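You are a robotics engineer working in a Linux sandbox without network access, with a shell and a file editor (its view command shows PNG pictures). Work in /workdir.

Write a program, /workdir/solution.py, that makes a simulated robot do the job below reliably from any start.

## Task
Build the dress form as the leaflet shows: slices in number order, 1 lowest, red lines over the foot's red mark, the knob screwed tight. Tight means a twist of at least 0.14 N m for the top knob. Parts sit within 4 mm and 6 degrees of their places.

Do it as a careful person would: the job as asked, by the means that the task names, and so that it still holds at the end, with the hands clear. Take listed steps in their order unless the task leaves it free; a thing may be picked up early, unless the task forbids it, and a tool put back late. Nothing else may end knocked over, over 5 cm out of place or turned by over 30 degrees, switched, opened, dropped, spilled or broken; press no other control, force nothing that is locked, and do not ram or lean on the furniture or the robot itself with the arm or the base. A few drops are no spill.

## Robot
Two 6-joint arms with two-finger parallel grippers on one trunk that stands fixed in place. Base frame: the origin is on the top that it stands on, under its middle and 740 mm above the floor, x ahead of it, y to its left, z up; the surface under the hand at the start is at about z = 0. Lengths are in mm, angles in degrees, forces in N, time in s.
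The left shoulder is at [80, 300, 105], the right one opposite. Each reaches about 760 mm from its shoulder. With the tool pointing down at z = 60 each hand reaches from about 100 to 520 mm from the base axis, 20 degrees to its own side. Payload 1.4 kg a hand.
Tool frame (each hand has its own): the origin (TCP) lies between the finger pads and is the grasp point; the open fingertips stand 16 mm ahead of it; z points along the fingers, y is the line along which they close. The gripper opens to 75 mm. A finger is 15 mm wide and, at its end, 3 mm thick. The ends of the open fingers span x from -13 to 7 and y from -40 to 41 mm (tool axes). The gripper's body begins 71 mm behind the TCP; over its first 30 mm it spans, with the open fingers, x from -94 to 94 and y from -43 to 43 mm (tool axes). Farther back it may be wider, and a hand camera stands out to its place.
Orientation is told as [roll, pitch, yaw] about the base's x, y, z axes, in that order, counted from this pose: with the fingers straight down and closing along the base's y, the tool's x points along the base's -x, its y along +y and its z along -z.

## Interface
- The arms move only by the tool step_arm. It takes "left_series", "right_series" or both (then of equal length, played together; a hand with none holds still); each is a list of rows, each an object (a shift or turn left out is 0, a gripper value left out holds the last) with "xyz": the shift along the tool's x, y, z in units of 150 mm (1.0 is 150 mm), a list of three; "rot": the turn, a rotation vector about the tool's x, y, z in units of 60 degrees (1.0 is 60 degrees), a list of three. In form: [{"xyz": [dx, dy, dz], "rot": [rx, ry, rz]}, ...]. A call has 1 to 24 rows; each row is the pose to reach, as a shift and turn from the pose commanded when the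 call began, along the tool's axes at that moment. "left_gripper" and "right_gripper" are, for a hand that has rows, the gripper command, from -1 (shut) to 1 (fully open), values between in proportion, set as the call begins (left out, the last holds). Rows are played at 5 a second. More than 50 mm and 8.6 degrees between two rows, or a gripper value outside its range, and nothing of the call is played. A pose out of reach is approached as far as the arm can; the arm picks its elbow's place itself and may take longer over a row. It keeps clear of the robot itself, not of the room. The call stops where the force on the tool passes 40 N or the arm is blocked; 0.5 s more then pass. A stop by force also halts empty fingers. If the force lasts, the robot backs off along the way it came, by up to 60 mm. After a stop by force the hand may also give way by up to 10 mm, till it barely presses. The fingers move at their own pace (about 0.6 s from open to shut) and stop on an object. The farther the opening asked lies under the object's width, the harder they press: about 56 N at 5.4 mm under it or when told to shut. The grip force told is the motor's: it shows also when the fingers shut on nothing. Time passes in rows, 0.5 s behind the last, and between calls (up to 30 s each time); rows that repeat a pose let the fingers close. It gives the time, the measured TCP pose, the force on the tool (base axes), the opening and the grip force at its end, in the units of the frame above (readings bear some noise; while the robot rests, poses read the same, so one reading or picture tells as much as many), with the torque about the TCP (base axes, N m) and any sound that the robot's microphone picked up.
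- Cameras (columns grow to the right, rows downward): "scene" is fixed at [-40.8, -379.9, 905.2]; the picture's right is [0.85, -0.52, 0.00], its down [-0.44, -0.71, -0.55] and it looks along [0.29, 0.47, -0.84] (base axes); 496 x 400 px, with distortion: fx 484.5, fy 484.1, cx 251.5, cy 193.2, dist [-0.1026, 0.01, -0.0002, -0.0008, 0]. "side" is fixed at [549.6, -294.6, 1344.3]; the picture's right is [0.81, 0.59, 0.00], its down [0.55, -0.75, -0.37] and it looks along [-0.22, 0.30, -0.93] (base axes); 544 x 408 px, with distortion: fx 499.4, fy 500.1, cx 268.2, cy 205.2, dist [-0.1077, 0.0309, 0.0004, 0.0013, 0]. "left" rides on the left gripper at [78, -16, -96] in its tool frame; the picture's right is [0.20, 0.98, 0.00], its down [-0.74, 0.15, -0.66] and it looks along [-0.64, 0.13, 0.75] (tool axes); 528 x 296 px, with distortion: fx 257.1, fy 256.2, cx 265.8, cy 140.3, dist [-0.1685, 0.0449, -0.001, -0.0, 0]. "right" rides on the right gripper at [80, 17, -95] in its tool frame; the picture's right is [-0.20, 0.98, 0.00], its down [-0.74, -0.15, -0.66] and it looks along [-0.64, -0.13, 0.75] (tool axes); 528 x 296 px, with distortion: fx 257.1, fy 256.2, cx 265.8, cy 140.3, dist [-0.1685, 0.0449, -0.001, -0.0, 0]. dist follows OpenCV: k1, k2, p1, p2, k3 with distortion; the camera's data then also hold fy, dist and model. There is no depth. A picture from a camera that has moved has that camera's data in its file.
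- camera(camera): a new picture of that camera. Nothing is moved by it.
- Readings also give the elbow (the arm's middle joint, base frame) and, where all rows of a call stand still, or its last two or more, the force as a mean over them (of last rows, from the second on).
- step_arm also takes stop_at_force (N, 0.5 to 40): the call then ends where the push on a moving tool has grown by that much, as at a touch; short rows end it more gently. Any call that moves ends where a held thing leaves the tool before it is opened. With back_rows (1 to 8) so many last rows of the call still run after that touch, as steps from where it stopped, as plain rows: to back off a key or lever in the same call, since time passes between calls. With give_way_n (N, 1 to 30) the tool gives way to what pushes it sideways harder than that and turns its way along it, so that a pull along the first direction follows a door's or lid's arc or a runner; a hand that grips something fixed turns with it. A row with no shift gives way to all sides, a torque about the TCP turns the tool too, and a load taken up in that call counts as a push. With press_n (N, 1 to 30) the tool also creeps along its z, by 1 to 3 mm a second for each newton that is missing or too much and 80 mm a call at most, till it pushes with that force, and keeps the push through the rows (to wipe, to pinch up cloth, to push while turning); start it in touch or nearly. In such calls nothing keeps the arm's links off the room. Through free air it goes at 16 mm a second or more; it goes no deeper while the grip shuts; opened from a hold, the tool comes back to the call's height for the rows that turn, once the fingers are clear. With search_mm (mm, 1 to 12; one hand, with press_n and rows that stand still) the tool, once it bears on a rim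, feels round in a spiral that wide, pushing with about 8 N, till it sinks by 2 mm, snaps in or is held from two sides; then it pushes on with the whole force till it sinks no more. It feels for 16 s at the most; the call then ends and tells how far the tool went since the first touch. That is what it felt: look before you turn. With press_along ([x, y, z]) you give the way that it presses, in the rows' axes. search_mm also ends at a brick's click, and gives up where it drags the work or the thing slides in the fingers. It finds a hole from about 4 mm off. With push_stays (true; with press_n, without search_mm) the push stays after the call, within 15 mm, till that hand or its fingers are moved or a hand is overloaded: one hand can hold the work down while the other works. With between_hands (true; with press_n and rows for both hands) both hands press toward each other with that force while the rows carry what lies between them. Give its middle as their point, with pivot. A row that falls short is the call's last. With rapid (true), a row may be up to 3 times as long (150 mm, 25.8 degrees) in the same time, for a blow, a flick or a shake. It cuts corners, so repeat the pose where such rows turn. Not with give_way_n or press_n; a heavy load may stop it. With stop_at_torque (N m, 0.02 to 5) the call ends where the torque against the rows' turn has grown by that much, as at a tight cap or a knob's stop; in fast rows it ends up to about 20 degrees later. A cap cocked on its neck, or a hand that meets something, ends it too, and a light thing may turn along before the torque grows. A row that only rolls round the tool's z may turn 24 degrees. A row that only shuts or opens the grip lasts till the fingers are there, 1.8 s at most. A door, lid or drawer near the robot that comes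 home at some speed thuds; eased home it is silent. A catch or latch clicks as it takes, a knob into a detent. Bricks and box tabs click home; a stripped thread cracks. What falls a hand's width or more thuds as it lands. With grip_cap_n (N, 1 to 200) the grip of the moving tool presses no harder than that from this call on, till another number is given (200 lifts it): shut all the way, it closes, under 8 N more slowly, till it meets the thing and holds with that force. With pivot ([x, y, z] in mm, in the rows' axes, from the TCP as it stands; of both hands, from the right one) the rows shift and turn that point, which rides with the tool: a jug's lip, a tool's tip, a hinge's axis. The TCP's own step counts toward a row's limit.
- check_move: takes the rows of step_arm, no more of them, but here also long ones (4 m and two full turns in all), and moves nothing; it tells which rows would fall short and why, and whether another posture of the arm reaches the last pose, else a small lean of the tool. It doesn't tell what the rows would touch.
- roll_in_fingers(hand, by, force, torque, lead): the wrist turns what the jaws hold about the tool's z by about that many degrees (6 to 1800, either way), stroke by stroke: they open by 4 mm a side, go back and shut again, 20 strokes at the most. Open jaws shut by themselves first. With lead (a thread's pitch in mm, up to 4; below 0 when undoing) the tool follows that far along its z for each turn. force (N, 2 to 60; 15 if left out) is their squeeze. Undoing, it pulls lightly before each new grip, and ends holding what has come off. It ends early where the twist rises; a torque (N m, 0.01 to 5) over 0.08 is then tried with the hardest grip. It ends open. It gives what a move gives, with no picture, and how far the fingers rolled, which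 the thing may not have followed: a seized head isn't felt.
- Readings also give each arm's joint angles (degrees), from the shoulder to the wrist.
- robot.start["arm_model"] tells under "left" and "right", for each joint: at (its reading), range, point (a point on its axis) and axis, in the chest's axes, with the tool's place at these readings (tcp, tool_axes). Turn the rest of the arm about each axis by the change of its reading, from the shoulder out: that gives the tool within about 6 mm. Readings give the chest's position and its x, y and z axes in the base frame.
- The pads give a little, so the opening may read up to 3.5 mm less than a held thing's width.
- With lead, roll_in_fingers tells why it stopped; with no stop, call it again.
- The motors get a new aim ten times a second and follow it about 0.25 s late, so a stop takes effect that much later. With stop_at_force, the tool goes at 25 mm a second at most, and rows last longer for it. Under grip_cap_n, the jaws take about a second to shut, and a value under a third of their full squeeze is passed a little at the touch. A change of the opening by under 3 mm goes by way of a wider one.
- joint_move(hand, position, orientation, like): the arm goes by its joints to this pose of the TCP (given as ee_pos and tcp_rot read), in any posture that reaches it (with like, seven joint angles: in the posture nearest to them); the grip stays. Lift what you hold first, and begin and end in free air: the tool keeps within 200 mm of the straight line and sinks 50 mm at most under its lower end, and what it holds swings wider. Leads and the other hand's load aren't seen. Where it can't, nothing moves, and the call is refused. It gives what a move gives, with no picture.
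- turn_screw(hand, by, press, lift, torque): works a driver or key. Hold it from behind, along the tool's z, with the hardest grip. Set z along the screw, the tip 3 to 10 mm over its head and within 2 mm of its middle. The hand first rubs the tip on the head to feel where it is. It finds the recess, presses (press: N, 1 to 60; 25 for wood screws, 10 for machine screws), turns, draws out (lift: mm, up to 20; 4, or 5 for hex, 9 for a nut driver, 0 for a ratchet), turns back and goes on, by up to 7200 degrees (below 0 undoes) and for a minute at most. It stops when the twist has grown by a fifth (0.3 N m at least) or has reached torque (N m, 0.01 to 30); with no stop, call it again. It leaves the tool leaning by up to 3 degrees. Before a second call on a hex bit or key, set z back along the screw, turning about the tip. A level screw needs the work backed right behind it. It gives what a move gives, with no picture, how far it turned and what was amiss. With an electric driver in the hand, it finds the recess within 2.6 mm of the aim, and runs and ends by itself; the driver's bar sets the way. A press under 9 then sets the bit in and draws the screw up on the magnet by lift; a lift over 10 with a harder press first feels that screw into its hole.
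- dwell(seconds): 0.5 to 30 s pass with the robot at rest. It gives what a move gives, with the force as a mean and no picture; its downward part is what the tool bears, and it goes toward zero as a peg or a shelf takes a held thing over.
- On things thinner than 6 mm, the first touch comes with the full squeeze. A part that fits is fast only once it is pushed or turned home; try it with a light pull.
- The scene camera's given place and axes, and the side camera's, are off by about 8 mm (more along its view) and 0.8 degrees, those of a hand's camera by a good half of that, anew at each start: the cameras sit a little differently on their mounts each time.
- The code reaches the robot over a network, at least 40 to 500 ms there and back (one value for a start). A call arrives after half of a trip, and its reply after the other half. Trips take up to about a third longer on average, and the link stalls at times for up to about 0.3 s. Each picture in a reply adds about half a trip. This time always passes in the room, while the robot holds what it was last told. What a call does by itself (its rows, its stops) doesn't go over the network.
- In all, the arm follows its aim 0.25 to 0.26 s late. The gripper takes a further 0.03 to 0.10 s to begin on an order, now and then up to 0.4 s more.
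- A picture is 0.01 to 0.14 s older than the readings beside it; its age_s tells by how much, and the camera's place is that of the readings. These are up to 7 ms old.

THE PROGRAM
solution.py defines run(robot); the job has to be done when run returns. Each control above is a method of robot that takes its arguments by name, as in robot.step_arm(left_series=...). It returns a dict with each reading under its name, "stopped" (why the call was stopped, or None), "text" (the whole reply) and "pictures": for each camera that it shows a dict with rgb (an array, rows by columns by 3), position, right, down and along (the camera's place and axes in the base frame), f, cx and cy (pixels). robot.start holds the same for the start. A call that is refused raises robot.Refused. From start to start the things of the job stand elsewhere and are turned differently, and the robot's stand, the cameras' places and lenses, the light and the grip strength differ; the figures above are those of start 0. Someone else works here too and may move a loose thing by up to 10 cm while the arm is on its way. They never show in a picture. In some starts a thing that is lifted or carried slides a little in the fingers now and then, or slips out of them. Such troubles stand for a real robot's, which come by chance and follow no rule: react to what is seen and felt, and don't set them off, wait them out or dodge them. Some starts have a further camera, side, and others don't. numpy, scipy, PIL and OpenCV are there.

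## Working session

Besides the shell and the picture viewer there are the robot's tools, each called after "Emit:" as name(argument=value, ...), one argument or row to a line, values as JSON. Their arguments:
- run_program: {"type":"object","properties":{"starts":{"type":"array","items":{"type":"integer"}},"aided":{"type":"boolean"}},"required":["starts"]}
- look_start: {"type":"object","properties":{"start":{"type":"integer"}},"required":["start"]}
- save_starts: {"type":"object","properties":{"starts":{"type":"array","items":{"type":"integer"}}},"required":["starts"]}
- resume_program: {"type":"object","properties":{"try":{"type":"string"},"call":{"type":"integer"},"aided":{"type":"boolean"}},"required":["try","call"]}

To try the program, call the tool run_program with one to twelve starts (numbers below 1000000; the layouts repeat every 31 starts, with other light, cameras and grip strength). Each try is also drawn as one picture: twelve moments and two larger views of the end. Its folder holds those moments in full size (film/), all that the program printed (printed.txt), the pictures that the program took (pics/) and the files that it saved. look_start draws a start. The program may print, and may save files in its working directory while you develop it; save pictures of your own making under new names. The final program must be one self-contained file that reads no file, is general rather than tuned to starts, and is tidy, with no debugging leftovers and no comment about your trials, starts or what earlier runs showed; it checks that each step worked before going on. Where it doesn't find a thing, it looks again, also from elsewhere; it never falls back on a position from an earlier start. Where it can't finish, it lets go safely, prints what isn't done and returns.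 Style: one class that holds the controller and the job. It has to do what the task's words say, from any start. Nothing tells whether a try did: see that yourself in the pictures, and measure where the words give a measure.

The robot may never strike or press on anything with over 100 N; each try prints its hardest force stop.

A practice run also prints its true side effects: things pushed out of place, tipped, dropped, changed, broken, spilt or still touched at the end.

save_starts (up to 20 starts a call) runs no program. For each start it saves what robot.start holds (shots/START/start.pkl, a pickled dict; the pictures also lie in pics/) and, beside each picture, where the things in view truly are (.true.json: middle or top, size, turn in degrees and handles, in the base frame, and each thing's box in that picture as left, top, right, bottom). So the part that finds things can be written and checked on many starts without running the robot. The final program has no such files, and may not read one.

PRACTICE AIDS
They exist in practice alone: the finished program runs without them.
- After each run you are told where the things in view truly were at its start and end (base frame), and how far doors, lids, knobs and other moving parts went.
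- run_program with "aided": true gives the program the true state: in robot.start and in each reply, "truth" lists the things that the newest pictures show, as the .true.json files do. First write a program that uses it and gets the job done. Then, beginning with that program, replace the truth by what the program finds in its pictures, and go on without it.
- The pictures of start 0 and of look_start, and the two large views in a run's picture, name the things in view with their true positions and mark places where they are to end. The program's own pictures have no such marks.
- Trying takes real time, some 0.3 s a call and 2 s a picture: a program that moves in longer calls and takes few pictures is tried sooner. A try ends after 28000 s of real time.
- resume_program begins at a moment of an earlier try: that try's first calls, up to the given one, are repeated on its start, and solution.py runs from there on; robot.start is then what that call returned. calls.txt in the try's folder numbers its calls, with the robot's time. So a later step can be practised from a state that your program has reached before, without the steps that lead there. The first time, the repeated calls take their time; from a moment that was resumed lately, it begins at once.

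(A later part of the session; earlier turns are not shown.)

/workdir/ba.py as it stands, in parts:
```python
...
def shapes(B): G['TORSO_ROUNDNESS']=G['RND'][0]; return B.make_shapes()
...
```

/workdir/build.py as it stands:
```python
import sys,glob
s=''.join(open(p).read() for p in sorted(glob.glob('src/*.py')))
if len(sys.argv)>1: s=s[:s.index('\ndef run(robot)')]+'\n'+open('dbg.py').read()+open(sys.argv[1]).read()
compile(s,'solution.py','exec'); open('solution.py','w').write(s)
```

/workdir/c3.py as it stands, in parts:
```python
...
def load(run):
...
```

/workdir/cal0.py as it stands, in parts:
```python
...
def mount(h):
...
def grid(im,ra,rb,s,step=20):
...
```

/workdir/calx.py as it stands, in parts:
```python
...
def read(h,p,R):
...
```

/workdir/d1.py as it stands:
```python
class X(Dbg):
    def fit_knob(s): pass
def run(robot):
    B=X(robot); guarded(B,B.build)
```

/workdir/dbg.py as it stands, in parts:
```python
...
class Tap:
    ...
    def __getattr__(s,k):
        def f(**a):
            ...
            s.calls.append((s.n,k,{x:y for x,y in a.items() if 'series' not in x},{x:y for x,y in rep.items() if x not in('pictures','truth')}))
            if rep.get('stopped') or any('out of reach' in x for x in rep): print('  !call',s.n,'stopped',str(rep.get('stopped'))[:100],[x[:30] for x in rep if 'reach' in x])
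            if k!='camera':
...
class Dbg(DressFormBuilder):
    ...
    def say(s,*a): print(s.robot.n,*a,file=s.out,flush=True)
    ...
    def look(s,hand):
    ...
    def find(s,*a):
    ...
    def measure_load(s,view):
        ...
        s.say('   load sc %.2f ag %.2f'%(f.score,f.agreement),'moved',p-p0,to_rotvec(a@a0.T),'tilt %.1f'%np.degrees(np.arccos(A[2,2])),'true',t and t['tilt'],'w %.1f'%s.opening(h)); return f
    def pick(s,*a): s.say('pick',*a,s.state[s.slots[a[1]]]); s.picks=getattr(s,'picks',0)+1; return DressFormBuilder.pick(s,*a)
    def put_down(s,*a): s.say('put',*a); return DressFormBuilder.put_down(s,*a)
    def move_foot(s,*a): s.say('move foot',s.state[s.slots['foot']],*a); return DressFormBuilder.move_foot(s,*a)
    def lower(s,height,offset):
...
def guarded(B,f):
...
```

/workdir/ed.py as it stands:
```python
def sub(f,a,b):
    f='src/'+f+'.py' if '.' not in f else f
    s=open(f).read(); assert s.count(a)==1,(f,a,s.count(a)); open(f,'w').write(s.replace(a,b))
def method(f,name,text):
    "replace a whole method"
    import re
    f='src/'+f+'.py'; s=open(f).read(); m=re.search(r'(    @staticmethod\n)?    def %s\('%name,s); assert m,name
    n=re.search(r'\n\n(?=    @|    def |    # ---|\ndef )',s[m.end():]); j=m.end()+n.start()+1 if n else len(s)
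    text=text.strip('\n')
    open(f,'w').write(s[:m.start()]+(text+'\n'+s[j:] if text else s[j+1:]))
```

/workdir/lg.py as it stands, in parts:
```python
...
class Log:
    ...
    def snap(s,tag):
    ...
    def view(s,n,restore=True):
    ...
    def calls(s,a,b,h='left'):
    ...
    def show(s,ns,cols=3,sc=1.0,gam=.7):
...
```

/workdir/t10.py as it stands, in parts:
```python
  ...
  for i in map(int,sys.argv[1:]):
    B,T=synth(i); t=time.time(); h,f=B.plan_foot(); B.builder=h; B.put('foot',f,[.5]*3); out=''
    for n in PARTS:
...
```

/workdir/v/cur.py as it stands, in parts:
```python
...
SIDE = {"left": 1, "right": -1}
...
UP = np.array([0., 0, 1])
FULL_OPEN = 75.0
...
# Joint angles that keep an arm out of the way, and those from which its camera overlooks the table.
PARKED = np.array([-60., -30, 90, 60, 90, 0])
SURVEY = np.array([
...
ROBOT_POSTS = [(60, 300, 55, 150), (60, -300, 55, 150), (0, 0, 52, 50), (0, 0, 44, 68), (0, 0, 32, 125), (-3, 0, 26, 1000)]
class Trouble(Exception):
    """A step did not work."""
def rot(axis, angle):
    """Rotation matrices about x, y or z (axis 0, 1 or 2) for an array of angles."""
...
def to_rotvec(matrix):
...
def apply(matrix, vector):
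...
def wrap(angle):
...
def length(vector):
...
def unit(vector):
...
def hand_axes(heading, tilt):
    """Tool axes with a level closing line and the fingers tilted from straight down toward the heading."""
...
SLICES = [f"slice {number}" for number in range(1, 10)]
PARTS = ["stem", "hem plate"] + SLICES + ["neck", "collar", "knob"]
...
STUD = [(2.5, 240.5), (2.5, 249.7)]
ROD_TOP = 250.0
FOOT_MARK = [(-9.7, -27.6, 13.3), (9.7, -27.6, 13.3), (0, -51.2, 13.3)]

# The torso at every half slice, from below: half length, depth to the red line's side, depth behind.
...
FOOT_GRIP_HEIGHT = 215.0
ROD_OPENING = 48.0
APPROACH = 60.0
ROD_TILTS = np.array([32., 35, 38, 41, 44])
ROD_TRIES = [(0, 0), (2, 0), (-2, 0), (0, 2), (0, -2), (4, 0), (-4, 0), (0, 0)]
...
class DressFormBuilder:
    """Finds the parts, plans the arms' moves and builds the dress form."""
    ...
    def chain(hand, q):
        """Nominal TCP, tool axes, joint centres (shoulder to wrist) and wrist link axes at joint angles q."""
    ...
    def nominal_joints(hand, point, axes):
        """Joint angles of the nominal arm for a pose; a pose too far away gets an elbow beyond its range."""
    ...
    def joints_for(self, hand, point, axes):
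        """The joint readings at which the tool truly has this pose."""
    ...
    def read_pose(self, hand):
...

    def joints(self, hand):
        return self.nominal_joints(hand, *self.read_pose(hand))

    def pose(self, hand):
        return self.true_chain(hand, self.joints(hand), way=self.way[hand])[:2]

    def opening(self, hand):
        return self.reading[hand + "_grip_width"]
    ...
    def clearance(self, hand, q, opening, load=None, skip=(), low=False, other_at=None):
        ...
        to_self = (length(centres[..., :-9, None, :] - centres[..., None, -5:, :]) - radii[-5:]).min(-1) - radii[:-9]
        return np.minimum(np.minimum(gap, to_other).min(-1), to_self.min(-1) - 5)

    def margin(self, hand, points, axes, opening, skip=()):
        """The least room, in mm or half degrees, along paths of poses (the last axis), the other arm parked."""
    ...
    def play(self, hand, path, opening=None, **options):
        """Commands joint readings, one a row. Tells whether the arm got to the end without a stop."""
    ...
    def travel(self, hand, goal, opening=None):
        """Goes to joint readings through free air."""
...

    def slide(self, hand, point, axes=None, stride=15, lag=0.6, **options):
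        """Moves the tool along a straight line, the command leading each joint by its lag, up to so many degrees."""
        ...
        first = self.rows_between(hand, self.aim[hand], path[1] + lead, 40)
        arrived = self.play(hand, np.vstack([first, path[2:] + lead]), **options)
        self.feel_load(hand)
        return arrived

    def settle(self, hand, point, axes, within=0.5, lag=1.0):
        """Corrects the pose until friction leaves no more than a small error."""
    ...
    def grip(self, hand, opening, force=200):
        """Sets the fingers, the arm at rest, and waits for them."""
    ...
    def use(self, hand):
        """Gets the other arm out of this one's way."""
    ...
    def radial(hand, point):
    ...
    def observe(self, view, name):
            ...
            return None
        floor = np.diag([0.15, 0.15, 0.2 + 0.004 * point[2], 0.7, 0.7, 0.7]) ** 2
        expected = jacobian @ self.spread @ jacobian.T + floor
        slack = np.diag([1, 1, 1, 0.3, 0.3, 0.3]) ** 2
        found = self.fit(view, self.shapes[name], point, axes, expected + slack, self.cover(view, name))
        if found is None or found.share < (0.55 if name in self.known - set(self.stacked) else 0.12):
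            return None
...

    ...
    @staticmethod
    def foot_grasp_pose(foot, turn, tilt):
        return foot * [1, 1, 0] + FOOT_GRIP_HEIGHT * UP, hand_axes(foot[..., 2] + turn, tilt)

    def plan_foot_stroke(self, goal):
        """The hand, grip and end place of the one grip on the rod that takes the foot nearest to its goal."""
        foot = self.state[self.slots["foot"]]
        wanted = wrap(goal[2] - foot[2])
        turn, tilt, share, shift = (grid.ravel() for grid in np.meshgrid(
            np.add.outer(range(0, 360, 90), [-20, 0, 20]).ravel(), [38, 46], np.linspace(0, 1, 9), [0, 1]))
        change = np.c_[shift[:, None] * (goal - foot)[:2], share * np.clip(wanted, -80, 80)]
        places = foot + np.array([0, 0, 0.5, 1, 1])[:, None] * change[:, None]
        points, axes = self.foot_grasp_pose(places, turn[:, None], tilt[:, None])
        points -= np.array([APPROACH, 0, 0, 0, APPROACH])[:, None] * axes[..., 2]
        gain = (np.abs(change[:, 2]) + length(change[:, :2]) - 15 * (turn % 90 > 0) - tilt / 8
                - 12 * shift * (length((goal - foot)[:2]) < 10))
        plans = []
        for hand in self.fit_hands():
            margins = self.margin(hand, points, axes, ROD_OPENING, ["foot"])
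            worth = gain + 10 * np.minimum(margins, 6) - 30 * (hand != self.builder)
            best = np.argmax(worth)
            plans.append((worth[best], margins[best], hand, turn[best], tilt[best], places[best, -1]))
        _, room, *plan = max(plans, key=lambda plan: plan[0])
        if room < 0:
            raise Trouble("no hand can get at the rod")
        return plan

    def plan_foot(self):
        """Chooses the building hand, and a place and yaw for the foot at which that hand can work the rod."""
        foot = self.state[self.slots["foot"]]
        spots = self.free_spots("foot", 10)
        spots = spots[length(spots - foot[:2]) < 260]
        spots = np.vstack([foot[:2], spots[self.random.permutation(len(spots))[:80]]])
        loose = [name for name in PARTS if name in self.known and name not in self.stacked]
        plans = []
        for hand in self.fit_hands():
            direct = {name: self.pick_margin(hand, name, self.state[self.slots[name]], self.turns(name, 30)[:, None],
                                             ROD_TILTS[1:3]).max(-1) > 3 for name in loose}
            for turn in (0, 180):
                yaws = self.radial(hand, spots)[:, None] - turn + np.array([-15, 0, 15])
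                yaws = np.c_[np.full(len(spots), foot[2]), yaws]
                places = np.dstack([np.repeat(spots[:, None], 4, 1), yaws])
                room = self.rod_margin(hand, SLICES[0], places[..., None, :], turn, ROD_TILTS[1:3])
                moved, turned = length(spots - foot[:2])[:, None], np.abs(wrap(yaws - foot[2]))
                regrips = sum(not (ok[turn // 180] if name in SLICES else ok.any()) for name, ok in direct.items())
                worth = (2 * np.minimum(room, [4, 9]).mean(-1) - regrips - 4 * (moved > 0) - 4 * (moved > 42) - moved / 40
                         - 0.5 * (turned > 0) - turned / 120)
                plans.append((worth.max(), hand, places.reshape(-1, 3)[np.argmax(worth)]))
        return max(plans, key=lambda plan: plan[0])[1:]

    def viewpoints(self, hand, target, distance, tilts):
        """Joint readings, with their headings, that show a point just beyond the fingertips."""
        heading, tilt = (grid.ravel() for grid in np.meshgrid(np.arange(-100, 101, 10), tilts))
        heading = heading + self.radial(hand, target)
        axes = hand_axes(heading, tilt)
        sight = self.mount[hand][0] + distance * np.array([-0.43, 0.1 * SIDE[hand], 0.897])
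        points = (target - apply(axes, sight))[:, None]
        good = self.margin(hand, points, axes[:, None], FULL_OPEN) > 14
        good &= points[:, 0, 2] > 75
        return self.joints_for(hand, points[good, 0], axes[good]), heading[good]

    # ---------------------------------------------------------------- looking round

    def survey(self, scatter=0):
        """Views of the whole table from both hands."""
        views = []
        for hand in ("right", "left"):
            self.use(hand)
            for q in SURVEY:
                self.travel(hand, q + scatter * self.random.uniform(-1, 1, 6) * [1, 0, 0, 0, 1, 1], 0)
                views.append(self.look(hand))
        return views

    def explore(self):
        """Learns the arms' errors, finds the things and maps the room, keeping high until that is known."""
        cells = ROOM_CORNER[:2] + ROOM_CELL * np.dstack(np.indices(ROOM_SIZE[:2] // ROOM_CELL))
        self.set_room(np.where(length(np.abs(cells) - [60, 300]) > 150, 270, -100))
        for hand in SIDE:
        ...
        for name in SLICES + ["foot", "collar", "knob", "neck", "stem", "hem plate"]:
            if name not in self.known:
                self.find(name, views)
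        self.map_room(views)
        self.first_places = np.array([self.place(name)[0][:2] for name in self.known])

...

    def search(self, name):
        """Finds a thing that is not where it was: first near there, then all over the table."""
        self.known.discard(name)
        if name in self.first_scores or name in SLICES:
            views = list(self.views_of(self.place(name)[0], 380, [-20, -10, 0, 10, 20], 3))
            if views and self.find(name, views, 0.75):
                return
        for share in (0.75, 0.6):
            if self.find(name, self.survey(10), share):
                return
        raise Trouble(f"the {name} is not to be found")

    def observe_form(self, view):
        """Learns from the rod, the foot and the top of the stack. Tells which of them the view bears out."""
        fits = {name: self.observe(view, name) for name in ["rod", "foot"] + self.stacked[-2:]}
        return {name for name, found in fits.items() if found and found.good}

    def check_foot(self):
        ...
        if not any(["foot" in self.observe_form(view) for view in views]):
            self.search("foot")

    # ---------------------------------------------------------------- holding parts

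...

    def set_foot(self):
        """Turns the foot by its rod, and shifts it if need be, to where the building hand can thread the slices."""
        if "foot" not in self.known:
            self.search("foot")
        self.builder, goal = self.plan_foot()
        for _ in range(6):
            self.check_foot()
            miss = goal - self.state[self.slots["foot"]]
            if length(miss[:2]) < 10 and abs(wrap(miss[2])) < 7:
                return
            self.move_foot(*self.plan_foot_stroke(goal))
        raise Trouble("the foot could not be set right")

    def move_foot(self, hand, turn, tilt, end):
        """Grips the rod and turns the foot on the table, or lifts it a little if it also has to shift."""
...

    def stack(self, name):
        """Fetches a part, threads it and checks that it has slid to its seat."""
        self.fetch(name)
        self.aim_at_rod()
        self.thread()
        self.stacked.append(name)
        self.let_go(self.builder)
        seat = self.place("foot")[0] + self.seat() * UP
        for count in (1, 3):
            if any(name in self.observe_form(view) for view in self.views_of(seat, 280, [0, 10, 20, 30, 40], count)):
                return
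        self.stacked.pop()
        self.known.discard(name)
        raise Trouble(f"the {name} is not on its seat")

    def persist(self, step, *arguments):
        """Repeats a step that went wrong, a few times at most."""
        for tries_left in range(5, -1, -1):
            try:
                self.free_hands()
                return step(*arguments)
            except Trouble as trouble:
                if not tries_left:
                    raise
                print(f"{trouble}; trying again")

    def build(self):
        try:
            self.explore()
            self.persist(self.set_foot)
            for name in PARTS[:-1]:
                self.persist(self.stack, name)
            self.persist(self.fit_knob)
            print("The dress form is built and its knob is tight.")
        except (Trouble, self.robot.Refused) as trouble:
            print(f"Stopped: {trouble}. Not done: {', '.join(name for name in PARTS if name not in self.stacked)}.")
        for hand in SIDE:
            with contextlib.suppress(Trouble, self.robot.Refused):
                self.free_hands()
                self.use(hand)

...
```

```bash
cd /workdir; cat > t17.py <<'E'
from lg import *
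np.set_printoptions(precision=2)
G=Log('016_start3'); B=G.B; D=[]
for n,e in G.L.items():
    if G.C[n-1][1]=='camera': continue
    h=e['hand']; r=G.C[n-1][3]; B.reading.update(r); place,turn=B.given_pose(e['picture']); axes=turn@B.mount[h][1].T
    p=place-axes@B.mount[h][0]; qc=B.nominal_joints(h,p,axes); qj=np.delete(r[h+'_joint angles'],2); qp=B.joints(h); P,A=B.read_pose(h); Pj,Aj=B.chain(h,qj)[:2]
    if h=='left': D.append([qp-qc,qj-qc,qp-qj,np.r_[P-p,to_rotvec(A@axes.T)],np.r_[Pj-p,to_rotvec(Aj@axes.T)],np.r_[P-Pj,to_rotvec(A@Aj.T)]])
D=np.array(D); print(len(D)); print(D.std(0)); print(D.mean(0)); print([k for k in G.C[524][3]])
for n in range(523,533):
    if G.C[n][1]!='camera': r=G.C[n][3]; print(n,r['left_joint angles'],r['left_ee_pos'],r['left_tcp_rot'],r['left_elbow'],'|',r['right_joint angles'],r['right_ee_pos'],r['right_tcp_rot'])
E
python3 t17.py
```

```text
218
[[0.13 0.14 0.22 0.14 0.07 0.17]
 [0.13 0.13 0.21 0.12 0.07 0.16]
 [0.04 0.05 0.08 0.08 0.05 0.07]
 [0.65 0.55 0.5  0.06 0.08 0.08]
 [0.67 0.56 0.53 0.06 0.09 0.09]
 [0.2  0.21 0.25 0.04 0.05 0.05]]
[[-0.09  0.07 -0.06 -0.03  0.02 -0.04]
 [-0.09  0.06 -0.04 -0.05  0.02 -0.04]
 [ 0.    0.   -0.02  0.01 -0.    0.  ]
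 [ 0.44  0.62  0.02  0.04  0.    0.06]
 [ 0.44  0.62 -0.03  0.04  0.    0.06]
 [ 0.01 -0.01  0.05 -0.    0.   -0.  ]]
['stopped', 'text', 'taken']
523 [29.0, -10.4, 0.0, 78.9, 78.2, 90.4, -2.4] [300.4, 170.3, 285.3] [2.0, -33.2, -31.9] [36.2, 313.0, 364.9] | [-60.0, -30.4, 0.0, 90.4, 59.9, 89.9, -0.3] [187.5, -520.9, 348.9] [-0.5, -60.0, -59.4]
525 [29.1, -10.8, 0.0, 81.7, 76.9, 90.6, -3.1] [300.8, 170.8, 274.5] [2.6, -32.1, -32.8] [34.1, 314.2, 364.1] | [-60.0, -30.4, 0.0, 90.4, 59.9, 89.9, -0.3] [187.5, -520.9, 348.9] [-0.5, -60.0, -59.4]
526 [29.1, -10.8, 0.0, 81.6, 77.0, 90.8, -2.7] [300.9, 171.2, 274.6] [2.5, -32.1, -32.2] [34.1, 314.2, 364.1] | [-60.0, -30.4, 0.0, 90.4, 59.9, 89.9, -0.3] [187.5, -520.9, 348.9] [-0.5, -60.0, -59.4]
527 [29.1, -10.9, 0.0, 81.7, 77.0, 90.6, -3.0] [300.4, 170.6, 274.7] [2.5, -32.1, -32.6] [34.1, 314.2, 364.1] | [-60.0, -30.4, 0.0, 90.4, 59.9, 89.9, -0.3] [187.5, -520.9, 348.9] [-0.5, -60.0, -59.4]
528 [28.8, -11.4, 0.0, 82.3, 76.5, 90.7, -2.8] [300.2, 172.3, 274.5] [2.5, -32.5, -32.2] [32.2, 315.0, 364.1] | [-60.0, -30.4, 0.0, 90.4, 59.9, 89.9, -0.3] [187.5, -520.9, 348.9] [-0.5, -60.0, -59.4]
529 [28.9, -10.8, 0.0, 81.8, 77.0, 90.7, -2.8] [300.6, 172.0, 274.0] [2.5, -31.9, -32.2] [34.0, 314.1, 364.0] | [-60.0, -30.4, 0.0, 90.4, 59.9, 89.9, -0.3] [187.5, -520.9, 348.9] [-0.5, -60.0, -59.4]
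530 [29.2, -12.4, 0.0, 86.6, 73.5, 90.8, -2.5] [301.0, 169.9, 260.4] [2.4, -32.1, -32.2] [28.0, 317.9, 363.2] | [-60.0, -30.4, 0.0, 90.4, 59.9, 89.9, -0.3] [187.5, -520.9, 348.9] [-0.5, -60.0, -59.4]
531 [29.2, -14.4, 0.0, 92.0, 70.2, 90.8, -2.5] [299.1, 171.0, 245.4] [2.4, -32.2, -32.2] [20.1, 322.0, 361.1] | [-60.0, -30.4, 0.0, 90.4, 59.9, 89.9, -0.3] [187.5, -520.9, 348.9] [-0.5, -60.0, -59.4]
532 [29.3, -15.0, 0.0, 94.8, 68.2, 90.9, -2.9] [299.9, 171.1, 235.5] [2.7, -31.9, -32.7] [18.1, 323.9, 360.0] | [-60.0, -30.4, 0.0, 90.4, 59.9, 89.9, -0.3] [187.5, -520.9, 348.9] [-0.5, -60.0, -59.4]
```

```bash
cd /workdir; cat > t17.py <<'E'
from lg import *
np.set_printoptions(precision=2)
D=[]
for run in('016_start3','016_start8'):
  G=Log(run); B=G.B; K=[n for n in G.C if G.C[n][1]!='camera']
  for a,b,c in zip(K,K[1:],K[2:]):
    for h in SIDE:
        p=[np.array(G.C[n][3][h+'_ee_pos']) for n in(a,b,c)]; o=B.other(h); q=[np.array(G.C[n][3][o+'_ee_pos']) for n in(b,c)]
        if length(p[1]-p[0])>30 and length(q[1]-q[0])>30: D.append(np.r_[p[2]-p[1],unit(p[1]-p[0])@(p[2]-p[1])])
D=np.array(D); print(len(D)); print(D[:10]); print(D.std(0),D.mean(0))
G=Log('016_start3'); B=G.B; D=[]
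for n,e in G.L.items():
    if G.C[n-1][1]=='camera' or e['hand']!='left': continue
    h='left'; B.reading.update(G.C[n-1][3]); place,turn=B.given_pose(e['picture']); P,A=B.read_pose(h); D.append(np.r_[(place-P)@A,to_rotvec(A.T@turn@B.mount[h][1].T)])
D=np.array(D); print(D.mean(0),D.std(0),B.mount['left'][0]); print({k:v for k,v in e['picture'].items()})
E
python3 t17.py
```

```text
44
[[ 0.    0.    0.1   0.1 ]
 [ 0.2  -0.1  -0.1  -0.22]
 [-0.1   0.   -0.1   0.08]
 [-0.7   0.    0.    0.01]
 [ 0.1   0.4   0.3  -0.2 ]
 [-0.3   0.9   0.1   0.88]
 [-0.1  -0.1   0.1   0.17]
 [-0.2   0.1   0.2   0.2 ]
 [-0.1   0.    0.1   0.06]
 [-0.5   0.3   0.1   0.43]]
[0.23 0.2  0.19 0.24] [-0.19  0.08  0.01  0.2 ]
[ 78.38 -16.37 -96.7   -0.08  -0.03   0.  ] [0.52 0.64 0.39 0.08 0.07 0.06] [ 78.78 -16.77 -96.58]
{'position': array([355. , 108.2, 452. ]), 'right': array([ 0.47, -0.77,  0.44]), 'down': array([-0.84, -0.54, -0.04]), 'along': array([ 0.27, -0.35, -0.9 ]), 'f': 257.1, 'cx': 265.8, 'cy': 140.3, 'fy': 256.2, 'dist': array([-0.17,  0.04, -0.  , -0.  ,  0.  ]), 'model': 'radial', 'age_s': 0.038}
```

```bash
cd /workdir; cat > t18.py <<'E'
from lg import *
np.set_printoptions(precision=2)
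G=Log('016_start3'); B=G.B; mode=sys.argv[1]; N=sorted(G.L)[:24]; V=[]
for n in N:
    v=G.view(n)
    if mode=='read': v.q=B.joints(v.hand)
    V.append(v)
B.known=set(); B.reading.update(pickle.load(open('shots/3/start.pkl','rb'))); B.start_filter(); B.calibrate_roughly(V); S=[]
for rep in range(2):
  for k,v in enumerate(V):
    first=True
    for n in sorted(B.known):
        f=B.observe(v,n)
        if f and f.good and rep: S.append([first,f.surprise,*np.abs(f.change[:2])]); first=False
    if rep and not first: S[-1]+=[]; 
  if rep==0: B.spread[:84,:84]*=1
S=np.array(S); print(mode,S[S[:,0]>0].mean(0),S[S[:,0]==0].mean(0))
E
python3 t18.py cam & python3 t18.py read; wait
```

```text
read [1.   0.61 0.27 0.19] [0.   0.62 0.21 0.14]
cam [1.   0.54 0.22 0.14] [0.   0.61 0.19 0.14]
```

```bash
cd /workdir; cat > t18.py <<'E'
from lg import *
np.set_printoptions(precision=2)
mode=sys.argv[1]; S=[]
for run in('016_start3','016_start8'):
  G=Log(run); B=G.B
  for n,e in G.L.items():
    if e['by']=='pick' and n+2 in G.L and G.L[n+2]['by']=='pick' and not e['held'][e['hand']]:
        name=min(e['known']-set(e['stacked']),key=lambda m:length(e['state'][B.slots[m]][:2]-e['picture']['position'][:2]-170*np.array(e['picture']['along'][:2])*.7))
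        for k in(n,n+2):
            v=G.view(k,k==n)
            if k==n: name=min(B.known-set(B.stacked),key=lambda m:length(B.place(m)[0]-B.pose(v.hand)[0]-65*B.pose(v.hand)[1][:,2]))
            if mode=='read': v.q=B.joints(v.hand)
            f=B.observe(v,name)
        if f and f.good: S.append(np.r_[f.change,f.surprise])
S=np.array(S); print(mode,len(S),S.std(0),S.mean(0))
E
python3 t18.py cam & python3 t18.py read; wait
```

```text
read 33 [0.72 0.4  1.06 0.38 0.42 0.29 0.88] [ 0.25 -0.31  0.26 -0.36 -0.2  -0.07  2.3 ]
cam 33 [0.51 0.37 0.94 0.36 0.42 0.28 0.65] [ 0.22 -0.14  0.22 -0.36 -0.19 -0.05  1.8 ]
```

```bash
cd /workdir
python3 - <<'E'
from ed import *
sub('a_head',"PARKED = np.array([-60., -30, 90, 60, 90, 0])","PARKED = np.array([-60., -5, 70, 60, 90, 0])")
method('c_arm','joints','''
    def joints(self, hand):
        """The joint readings, worked out from the finer pose reading unless the arm is in another posture."""
        told = np.delete(self.reading[hand + "_joint angles"], 2)
        q = self.nominal_joints(hand, *self.read_pose(hand))
        return q if np.abs(q - told).max() < 2 else told
''')
sub('c_arm',"""        return np.minimum(np.minimum(gap, to_other).min(-1), to_self.min(-1) - 5)
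""","""        # The wrist has to stay out in front of the base's axis, where the posture is unique.
        wrist = self.chain(hand, q)[2][3] - [60, 300 * SIDE[hand], 0]
        out = apply(rot(2, SIDE[hand] * q[..., 0]), wrist)[..., 0]
        return np.min([gap.min(-1), to_other.min(-1), to_self.min(-1) - 5, out - 40], 0)
""")
sub('c_arm',"""        arrived = self.play(hand, np.vstack([first, path[2:] + lead]), **options)
        self.feel_load(hand)
        return arrived
""","""        arrived = self.play(hand, np.vstack([first, path[2:] + lead, path[-1] + lead]))
        self.feel_load(hand)
        if not arrived:
            raise Trouble(f"the {hand} arm was stopped")
""")
sub('c_arm',"stride=15, lag=0.6, **options):","stride=15, lag=0.6):")
sub('d_see',"""        found = self.fit(view, self.shapes[name], point, axes, expected + slack, self.cover(view, name))
""","""        found = self.fit(view, self.shapes[name], point, axes, expected + slack, self.cover(view, name))
""") if 0 else None
sub('e_find',"""        floor = np.diag([0.15, 0.15, 0.2 + 0.004""","""        if name == "rod":
            # Its shiny faces may vanish against the background, so they tell nothing sure about its yaw.
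            jacobian[:, self.slots["foot"][2]] = 0
        floor = np.diag([0.15, 0.15, 0.2 + 0.004""")
method('f_plan','plan_foot_stroke','''
    def plan_foot_stroke(self, goal):
        """The grip on the rod that takes the foot nearest to its goal: hand, turn, tilt, and the foot's way.

        The way is a row of changes of x, y and yaw and of lifts. A grip may be skew: the rod turns to meet it.
        """
        foot = self.state[self.slots["foot"]]
        wanted, far = wrap(goal[2] - foot[2]), length((goal - foot)[:2])
        turn, skew, tilt, swing, shift = (grid.ravel() for grid in np.meshgrid(
            range(0, 360, 90), [-20, 0, 20], [38, 46], np.r_[-80:81:10, wanted], [0, 1] if far > 10 else [0]))
        swing = np.where(swing == wanted, np.clip(wanted - skew, -80, 80), swing)
        shares = np.clip(np.linspace(-0.2, 1.2, 8), 0, 1)
        ways = np.dstack([np.outer(shift, shares)[..., None] * (goal - foot)[:2], skew[:, None] + np.outer(swing, shares),
                          np.outer(shift, [0] + 6 * [FOOT_LIFT] + [0])])
        points, axes = self.foot_grasp_pose(ways[:, [0, *range(8), 7]], turn[:, None], tilt[:, None])
        points[:, [0, -1]] -= APPROACH * axes[:, [0, -1], :, 2]
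        gain = shift * (far + 30) - np.abs(wrap(wanted - skew - swing)) - np.abs(skew) / 2 - tilt / 8
        plans = []
        for hand in self.fit_hands():
            margins = self.margin(hand, points, axes, ROD_OPENING, ["foot"])
            worth = gain + 12 * np.minimum(margins, 5) - 30 * (hand != self.builder) + 3 * self.random.random(len(gain))
            best = np.argmax(worth)
            plans.append((worth[best], margins[best], hand, turn[best], tilt[best], ways[best]))
        _, room, *plan = max(plans, key=lambda plan: plan[0])
        if room < 0:
            raise Trouble("no hand can get at the rod")
        return plan
''')
method('f_plan','foot_grasp_pose','''
    def foot_grasp_pose(self, way, turn, tilt):
        """The tool's pose on the rod when the foot has changed its x, y and yaw and been lifted by so much."""
        foot = self.state[self.slots["foot"]] + way[..., :3]
        return foot * [1, 1, 0] + (FOOT_GRIP_HEIGHT + way[..., 3:]) * UP, hand_axes(foot[..., 2] + turn, tilt)
''')
method('f_plan','plan_foot','''
    def plan_foot(self):
        """Chooses the building hand, and a place and yaw for the foot at which that hand can work the rod."""
        foot = self.state[self.slots["foot"]]
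        spots = self.free_spots("foot", 10)
        passing = np.linspace(foot[:2], spots, 12)[..., None, :] - np.array(ROBOT_POSTS)[:, :2]
        spots = spots[(length(spots - foot[:2]) < 300) & (length(passing).min((0, 2)) > 115)]
        spots = np.vstack([foot[:2], spots[self.random.permutation(len(spots))[:80]]])
        moved = length(spots - foot[:2])[:, None]
        loose = [name for name in PARTS if name in self.known and name not in self.stacked]
        plans = []
        for hand in self.fit_hands():
            direct = {name: self.pick_margin(hand, name, self.state[self.slots[name]], self.turns(name, 30)[:, None],
                                             ROD_TILTS[1:3]).max(-1) > 3 for name in loose}
            facing = np.c_[spots, self.radial(hand, spots)]
            sweep = (self.rod_margin(hand, "knob", facing[:, None], np.arange(-40, 41, 10), ROD_TILTS[-1]) > 3).sum(1)
            for turn in (0, 180):
                yaws = np.c_[np.full(len(spots), foot[2]), facing[:, 2:] - turn + np.array([-15, 0, 15])]
                places = np.dstack([np.repeat(spots[:, None], 4, 1), yaws])
                room = self.rod_margin(hand, SLICES[0], places[..., None, :], turn, ROD_TILTS[1:3])
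                turned = np.abs(wrap(yaws - foot[2]))
                regrips = sum(not (ok[turn // 180] if name in SLICES else ok.any()) for name, ok in direct.items())
                worth = (2 * np.minimum(room, [4, 9]).mean(-1) + 1.5 * np.minimum(sweep, 7)[:, None] - regrips / 2
                         - 8 * (moved > 0) - moved / 80 - (turned > 0) - turned / 90)
                plans.append((worth.max(), hand, places.reshape(-1, 3)[np.argmax(worth)]))
        return max(plans, key=lambda plan: plan[0])[1:]
''')
method('f_plan','viewpoints','''
    def viewpoints(self, hand, target, distance, tilts):
        """Joint readings, with their headings, that show a point just beyond the fingertips."""
        heading, tilt = (grid.ravel() for grid in np.meshgrid(np.arange(-100, 101, 10), tilts))
        heading = heading + self.radial(hand, target)
        axes = hand_axes(heading, tilt)
        for share in (1, 0.85, 0.7):
            sight = self.mount[hand][0] + share * distance * np.array([-0.43, 0.1 * SIDE[hand], 0.897])
            points = (target - apply(axes, sight))[:, None]
            good = (self.margin(hand, points, axes[:, None], FULL_OPEN) > 14) & (points[:, 0, 2] > 75)
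            if good.sum() > 5:
                break
        return self.joints_for(hand, points[good, 0], axes[good]), heading[good]

    def knob_arc(self):
        """The tool's poses, clockwise round the knob, over the widest arc that the building hand can sweep."""
        foot = self.state[self.slots["foot"]]
        turns = self.radial(self.builder, foot) - foot[2] + np.arange(42, -43, -7)
        arcs = []
        for tilt in ROD_TILTS:
            runs = ndimage.label(self.rod_margin(self.builder, "knob", foot, turns, tilt) > 2)[0]
            arcs += [(turns[runs == run], tilt) for run in range(1, runs.max() + 1)]
        turns, tilt = max(arcs, key=lambda arc: len(arc[0]), default=([], 0))
        if len(turns) < 3:
            raise Trouble("the hand has no room to turn the knob")
        return self.grasp_pose("knob", foot, turns, tilt, self.seat("knob") + 2)
''')
sub('ab_parts',"ROD_OPENING = 48.0\n","FOOT_LIFT = 42.0\nROD_OPENING = 48.0\n")
sub('ab_parts',"ROD_TOP = 250.0\n","ROD_TOP = 250.0\nKNOB_REST = 247.5\n")
method('g_job','search','''
    def search(self, name):
        """Looks for a thing that is not where it was, near there and then all over the table. Tells if it was found."""
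        self.known.discard(name)
        if self.place(name)[0].any():
            views = list(self.views_of(self.place(name)[0], 380, [-20, -10, 0, 10, 20], 3))
            if views and self.find(name, views, 0.75):
                return True
        return self.find(name, self.survey(10), 0.65)

    def locate(self, name):
        if name not in self.known and not self.search(name):
            raise Trouble(f"the {name} is not to be found")
''')
sub('g_job','["rod", "foot"] + self.stacked[-2:]','["foot"] + self.stacked[-2:] + ["rod"]')
sub('g_job','''            self.search("foot")

    # ---------------------------------------------------------------- holding''','''            self.known.discard("foot")
            self.locate("foot")

    # ---------------------------------------------------------------- holding''')
sub('g_job','''            if name not in self.known:
                self.search(name)
''','''            self.locate(name)
''')
method('g_job','set_foot','''
    def set_foot(self):
        """Turns the foot by its rod, and shifts it if need be, to where the building hand can thread the slices."""
        self.locate("foot")
        for _ in range(6):
            self.builder, goal = self.plan_foot()
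            self.check_foot()
            miss = goal - self.state[self.slots["foot"]]
            if length(miss[:2]) < 10 and abs(wrap(miss[2])) < 8:
                return
            self.move_foot(*self.plan_foot_stroke(goal))
            self.check_foot()
        raise Trouble("the foot could not be set right")
''')
method('g_job','move_foot','''
    def move_foot(self, hand, turn, tilt, way):
        """Grips the rod and turns the foot on the table, or carries it over the parts if it also has to shift."""
        self.use(hand)
        point, axes = self.foot_grasp_pose(way[0], turn, tilt)
        self.travel(hand, self.joints_for(hand, point - APPROACH * axes[:, 2], axes), ROD_OPENING)
        if "rod" not in self.observe_form(self.look(hand)):
            return
        points, axes = self.foot_grasp_pose(way, turn, tilt)
        self.slide(hand, points[0], axes[0])
        self.settle(hand, points[0], axes[0], within=1)
        self.grip(hand, 0)
        try:
            if self.opening(hand) > 2:
                if way[1, 3]:
                    self.settle(hand, points[1], axes[1], within=4, lag=10)
                    self.slide(hand, points[-2], axes[-2], stride=8, lag=10)
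                    self.slide(hand, points[-1], axes[-1], stride=5, lag=10)
                self.slide(hand, points[-1], axes[-1])
                self.put("foot", self.state[self.slots["foot"]] + way[-1, :3], [3, 3, 7])
        finally:
            self.let_go(hand)
''')
method('g_job','swing','')
method('g_job','stack','''
    def stack(self, name):
        """Fetches a part, threads it and checks that it has slid to its seat."""
        self.fetch(name)
        self.aim_at_rod()
        self.thread()
        self.stacked.append(name)
        self.let_go(self.builder)
        if not self.seated(name):
            self.stacked.pop()
            if self.search(name):
                raise Trouble(f"the {name} is not on the rod")
            self.stacked.append(name)
            print(f"The {name} was let go on the rod, but its seat could not be made out.")

    def seated(self, name):
        """Tells whether a view, from where the hand is or from elsewhere, shows a part on its seat."""
        if self.seat(name) > 130 and name in self.observe_form(self.look(self.builder)):
            return True
        seat = self.place("foot")[0] + self.seat() * UP
        return any(name in self.observe_form(view) for count in (1, 3)
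                   for view in self.views_of(seat, 280, range(0, 61, 10), count))

    def start_knob(self):
        """Fetches the knob and sets it on the stud, which goes a little way into it."""
        hand = self.builder
        self.fetch("knob")
        self.aim_at_rod()
        for along, across in ROD_TRIES:
            self.slide(hand, *self.rod_pose(ROD_TOP + 3, (along, across, 0)))
            self.settle(hand, *self.rod_pose(ROD_TOP + 3, (along, across, 0)))
            self.lower(KNOB_REST - 3, (along, across, 0))
            view = self.look(hand)
            self.measure_load(view)
            self.observe_form(view)
            if self.load_place(hand)[2] < (KNOB_REST + ROD_TOP) / 2:
                return
            self.slide(hand, self.pose(hand)[0] + 6 * UP)
        raise Trouble("the knob does not go on the stud")
''')
s=open('dbg.py').read()
s=s.replace("    def pick(s,*a)","""    def play(s,h,*a,**k):
        ok=DressFormBuilder.play(s,h,*a,**k); s.robot.calls[-1][3]['aim']=s.aim[h].copy(); s.robot.calls[-1][3]['q']=s.joints(h); s.robot.calls[-1][3]['by']=__import__('sys')._getframe(1).f_code.co_name; return ok
    def pick(s,*a)""").replace("s.state[s.slots['foot']],*a);","s.state[s.slots['foot']],*a[:3],a[3][0,2],a[3][-1]);")
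s=s.replace("print('  !call',s.n,'stopped',str(rep.get('stopped'))[:100],[x[:30] for x in rep if 'reach' in x])","s.stops=s.__dict__.get('stops',0)+1; s.stops<6 and print('  !call',s.n,str(rep.get('stopped'))[:70],[rep[x][:70] for x in rep if 'reach' in x])")
open('dbg.py','w').write(s)
E
cat > d2.py <<'E'
class X(Dbg):
    def main(s):
        h=s.builder; s.verbose=1
        s.stack('neck'); s.stack('collar'); s.snap('knob'); s.start_knob(); s.say('knob z',s.load_place(h)); s.snap('started')
        s.held[h]=None; s.stacked.append('knob'); s.grip(h,42)
        P,A=s.knob_arc(); Q=s.joints_for(h,P,A); s.say('arc',len(Q),Q[0],Q[-1])
        s.slide(h,P[len(P)//2],A[len(P)//2]); s.play(h,Q[len(P)//2::-1]); s.snap('arc')
        for k in range(32):
            s.play(h,np.vstack([Q[:1]]*5+[Q,Q[-1:]]),0,grip_cap_n=25)
            r=s.reading; lag=to_rotvec(s.chain(h,s.joints(h))[1]@s.chain(h,s.aim[h])[1].T)
            txt=('stroke',k,'w',s.opening(h),'lag',lag,(s.joints(h)-s.aim[h]).round(2),'T',r[h+'_ft_torque'],'F',r[h+'_force'],r['stopped'] or '',[r[x] for x in r if 'sound' in x])
            s.play(h,[Q[-1]]*4,42); v=s.look(h); T=s.robot.T
            s.say(*txt,'knob',T['knob']['centre'],T['knob']['yaw'],'foot',T['slice 9']['yaw'])
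            s.play(h,Q[::-1])
def run(robot):
    B=X(robot,'/workdir/runs/016_start3/snap_neck_509.pkl'); guarded(B,B.main)
E
python3 build.py d2.py; sed -i "s/h,f=B.plan_foot(); B.builder=h; B.put('foot',f,\[.5\]\*3); out=''/out=''\n    for k in range(6):\n        h,f=B.plan_foot(); B.builder=h; m=f-B.state[B.slots['foot']]\n        if length(m[:2])<10 and abs(wrap(m[2]))<8: break\n        try: hh,tu,ti,w=B.plan_foot_stroke(f)\n        except Trouble: out+=' NOGRIP'; break\n        B.put('foot',B.state[B.slots['foot']]+w[-1,:3],[.5]*3); out+=' [%s %d %d%s]'%(hh[0],length(w[-1,:2]),w[-1,2],'s' if w[0,2] else '')\n    out+=' arc %d'%len(B.knob_arc()[0])\n    if os.environ.get('FOOT'): print(i,h[0],'r %d'%length(f[:2]-[60,300*SIDE[h]]),out,flush=True); continue/" t10.py
(FOOT=1 python3 t10.py $(seq 0 2 30) > v/p0.txt 2>&1 & FOOT=1 python3 t10.py $(seq 1 2 30) > v/p1.txt 2>&1; wait); cat v/p0.txt v/p1.txt
```

```text
Traceback (most recent call last):
  File "/workdir/t10.py", line 18, in <module>
    try: hh,tu,ti,w=B.plan_foot_stroke(f)
                    ~~~~~~~~~~~~~~~~~~^^^
  File "v/cur.py", line 1198, in plan_foot_stroke
    points[:, [0, -1]] -= APPROACH * axes[:, [0, -1], :, 2]
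ValueError: operands could not be broadcast together with shapes (432,2,3) (2,432,3) (432,2,3) 
Traceback (most recent call last):
  File "/workdir/t10.py", line 18, in <module>
    try: hh,tu,ti,w=B.plan_foot_stroke(f)
                    ~~~~~~~~~~~~~~~~~~^^^
  File "v/cur.py", line 1198, in plan_foot_stroke
    points[:, [0, -1]] -= APPROACH * axes[:, [0, -1], :, 2]
ValueError: operands could not be broadcast together with shapes (432,2,3) (2,432,3) (432,2,3) 
```

Emit:
resume_program(
  try="016_start3",
  call=509,
  aided=true,
)

```text
start 3: the program ran to its end; ended at 1387 s after 182 calls; force stops 0; side effects: df knob is still touched; picture: runs/017_start3/film.png
truly, at the start (base frame, mm): dress form foot middle [300.0, 168.0, 125.0], turned -88.0 degrees; turned stem middle [426.0, 113.0, 16.0], turned -177.0 degrees; hem plate middle [481.0, 372.0, 5.0], turned -169.0 degrees; number one slice middle [178.0, 14.0, 9.0], turned 19.0 degrees; number two slice middle [365.0, 385.0, 9.0], turned 149.0 degrees; number three slice middle [191.0, 238.0, 9.0], turned -109.0 degrees; number four slice middle [202.0, 369.0, 9.0], turned -168.0 degrees; number five slice middle [288.0, -58.0, 9.0], turned 103.0 degrees; number six slice middle [536.0, -117.0, 9.0], turned -129.0 degrees; number seven slice middle [301.0, 44.0, 9.0], turned -125.0 degrees; number eight slice middle [395.0, 279.0, 9.0], turned -23.0 degrees; number nine slice middle [389.0, 29.0, 9.0], turned 81.0 degrees; pale neck middle [145.0, 127.0, 9.0], turned -73.0 degrees; brass collar middle [496.0, 233.0, 5.0], turned -154.0 degrees; top knob middle [74.0, 59.0, 14.0], turned -126.0 degrees; peg rail middle [330.0, -294.0, 22.0], turned 0.0 degrees
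truly, at the end (base frame, mm): dress form foot middle [293.0, 171.0, 125.0], turned -49.0 degrees; turned stem middle [293.0, 171.0, 36.0], turned -134.0 degrees; hem plate middle [293.0, 170.0, 56.0], turned 141.0 degrees; number one slice middle [294.0, 171.0, 69.0], turned -49.0 degrees; number two slice middle [294.0, 172.0, 86.0], turned -48.0 degrees; number three slice middle [294.0, 171.0, 103.0], turned -49.0 degrees; number four slice middle [293.0, 171.0, 120.0], turned -48.0 degrees; number five slice middle [292.0, 170.0, 137.0], turned -49.0 degrees; number six slice middle [290.0, 168.0, 154.0], turned -48.0 degrees; number seven slice middle [291.0, 169.0, 171.0], turned -48.0 degrees; number eight slice middle [292.0, 169.0, 188.0], turned -48.0 degrees; number nine slice middle [294.0, 171.0, 205.0], turned -49.0 degrees; pale neck middle [294.0, 170.0, 222.0], turned -90.0 degrees; brass collar middle [293.0, 171.0, 236.0], turned 127.0 degrees; top knob middle [293.0, 171.0, 255.0], turned -44.0 degrees; stepped cheek middle [305.0, -715.0, 84.0], turned -90.0 degrees
  !call 690 stopped in row 17 (left hand): the held thing left the tool; the comma []
Traceback (most recent call last):
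  File "solution.py", line 1695, in guarded
    try: f()
         ~^^
  File "solution.py", line 1709, in main
    s.play(h,[Q[-1]]*4,42); v=s.look(h); T=s.robot.T
    ~~~~~~^^^^^^^^^^^^^^^^
  File "solution.py", line 1678, in play
    ok=DressFormBuilder.play(s,h,*a,**k); s.robot.calls[-1][3]['aim']=s.aim[h].copy(); s.robot.calls[-1][3]['q']=s.joints(h); s.robot.calls[-1][3]['by']=__import__('sys')._getframe(1).f_code.co_name; return ok
  File "solution.py", line 494, in play
    reply = self.note(self.robot.step_arm(**{hand + "_series": rows}, **grip, **options))
                      ~~~~~~~~~~~~~~~~~~~^^^^^^^^^^^^^^^^^^^^^^^^^^^^^^^^^^^^^^^^^^^^^^^
  File "solution.py", line 1645, in f
    s.n+=1; rep=getattr(s.r,k)(**a); s.take(rep)
                ~~~~~~~~~~~~~~^^^^^
Refused: row 1 steps farther than a row can; nothing moved
picks/blocks  calls 691 t 1386.6
```

```bash
cd /workdir && wc -l src/*.py && ls runs
```

```text
  110 src/a_head.py
   64 src/ab_parts.py
  127 src/b_shapes.py
  295 src/c_arm.py
  233 src/d_see.py
  257 src/e_find.py
  175 src/f_plan.py
  375 src/g_job.py
 1636 total
003_start3
004_start0
005_start0
006_start0
007_start0
008_start0
009_start0
010_start0
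011_start12
011_start13
011_start23
011_start4
011_start5
011_start8
012_start1
012_start12
012_start2
012_start3
012_start43
012_start6
012_start7
013_start12
014_start12
015_start0
016_start12
016_start3
016_start8
017_start3
```

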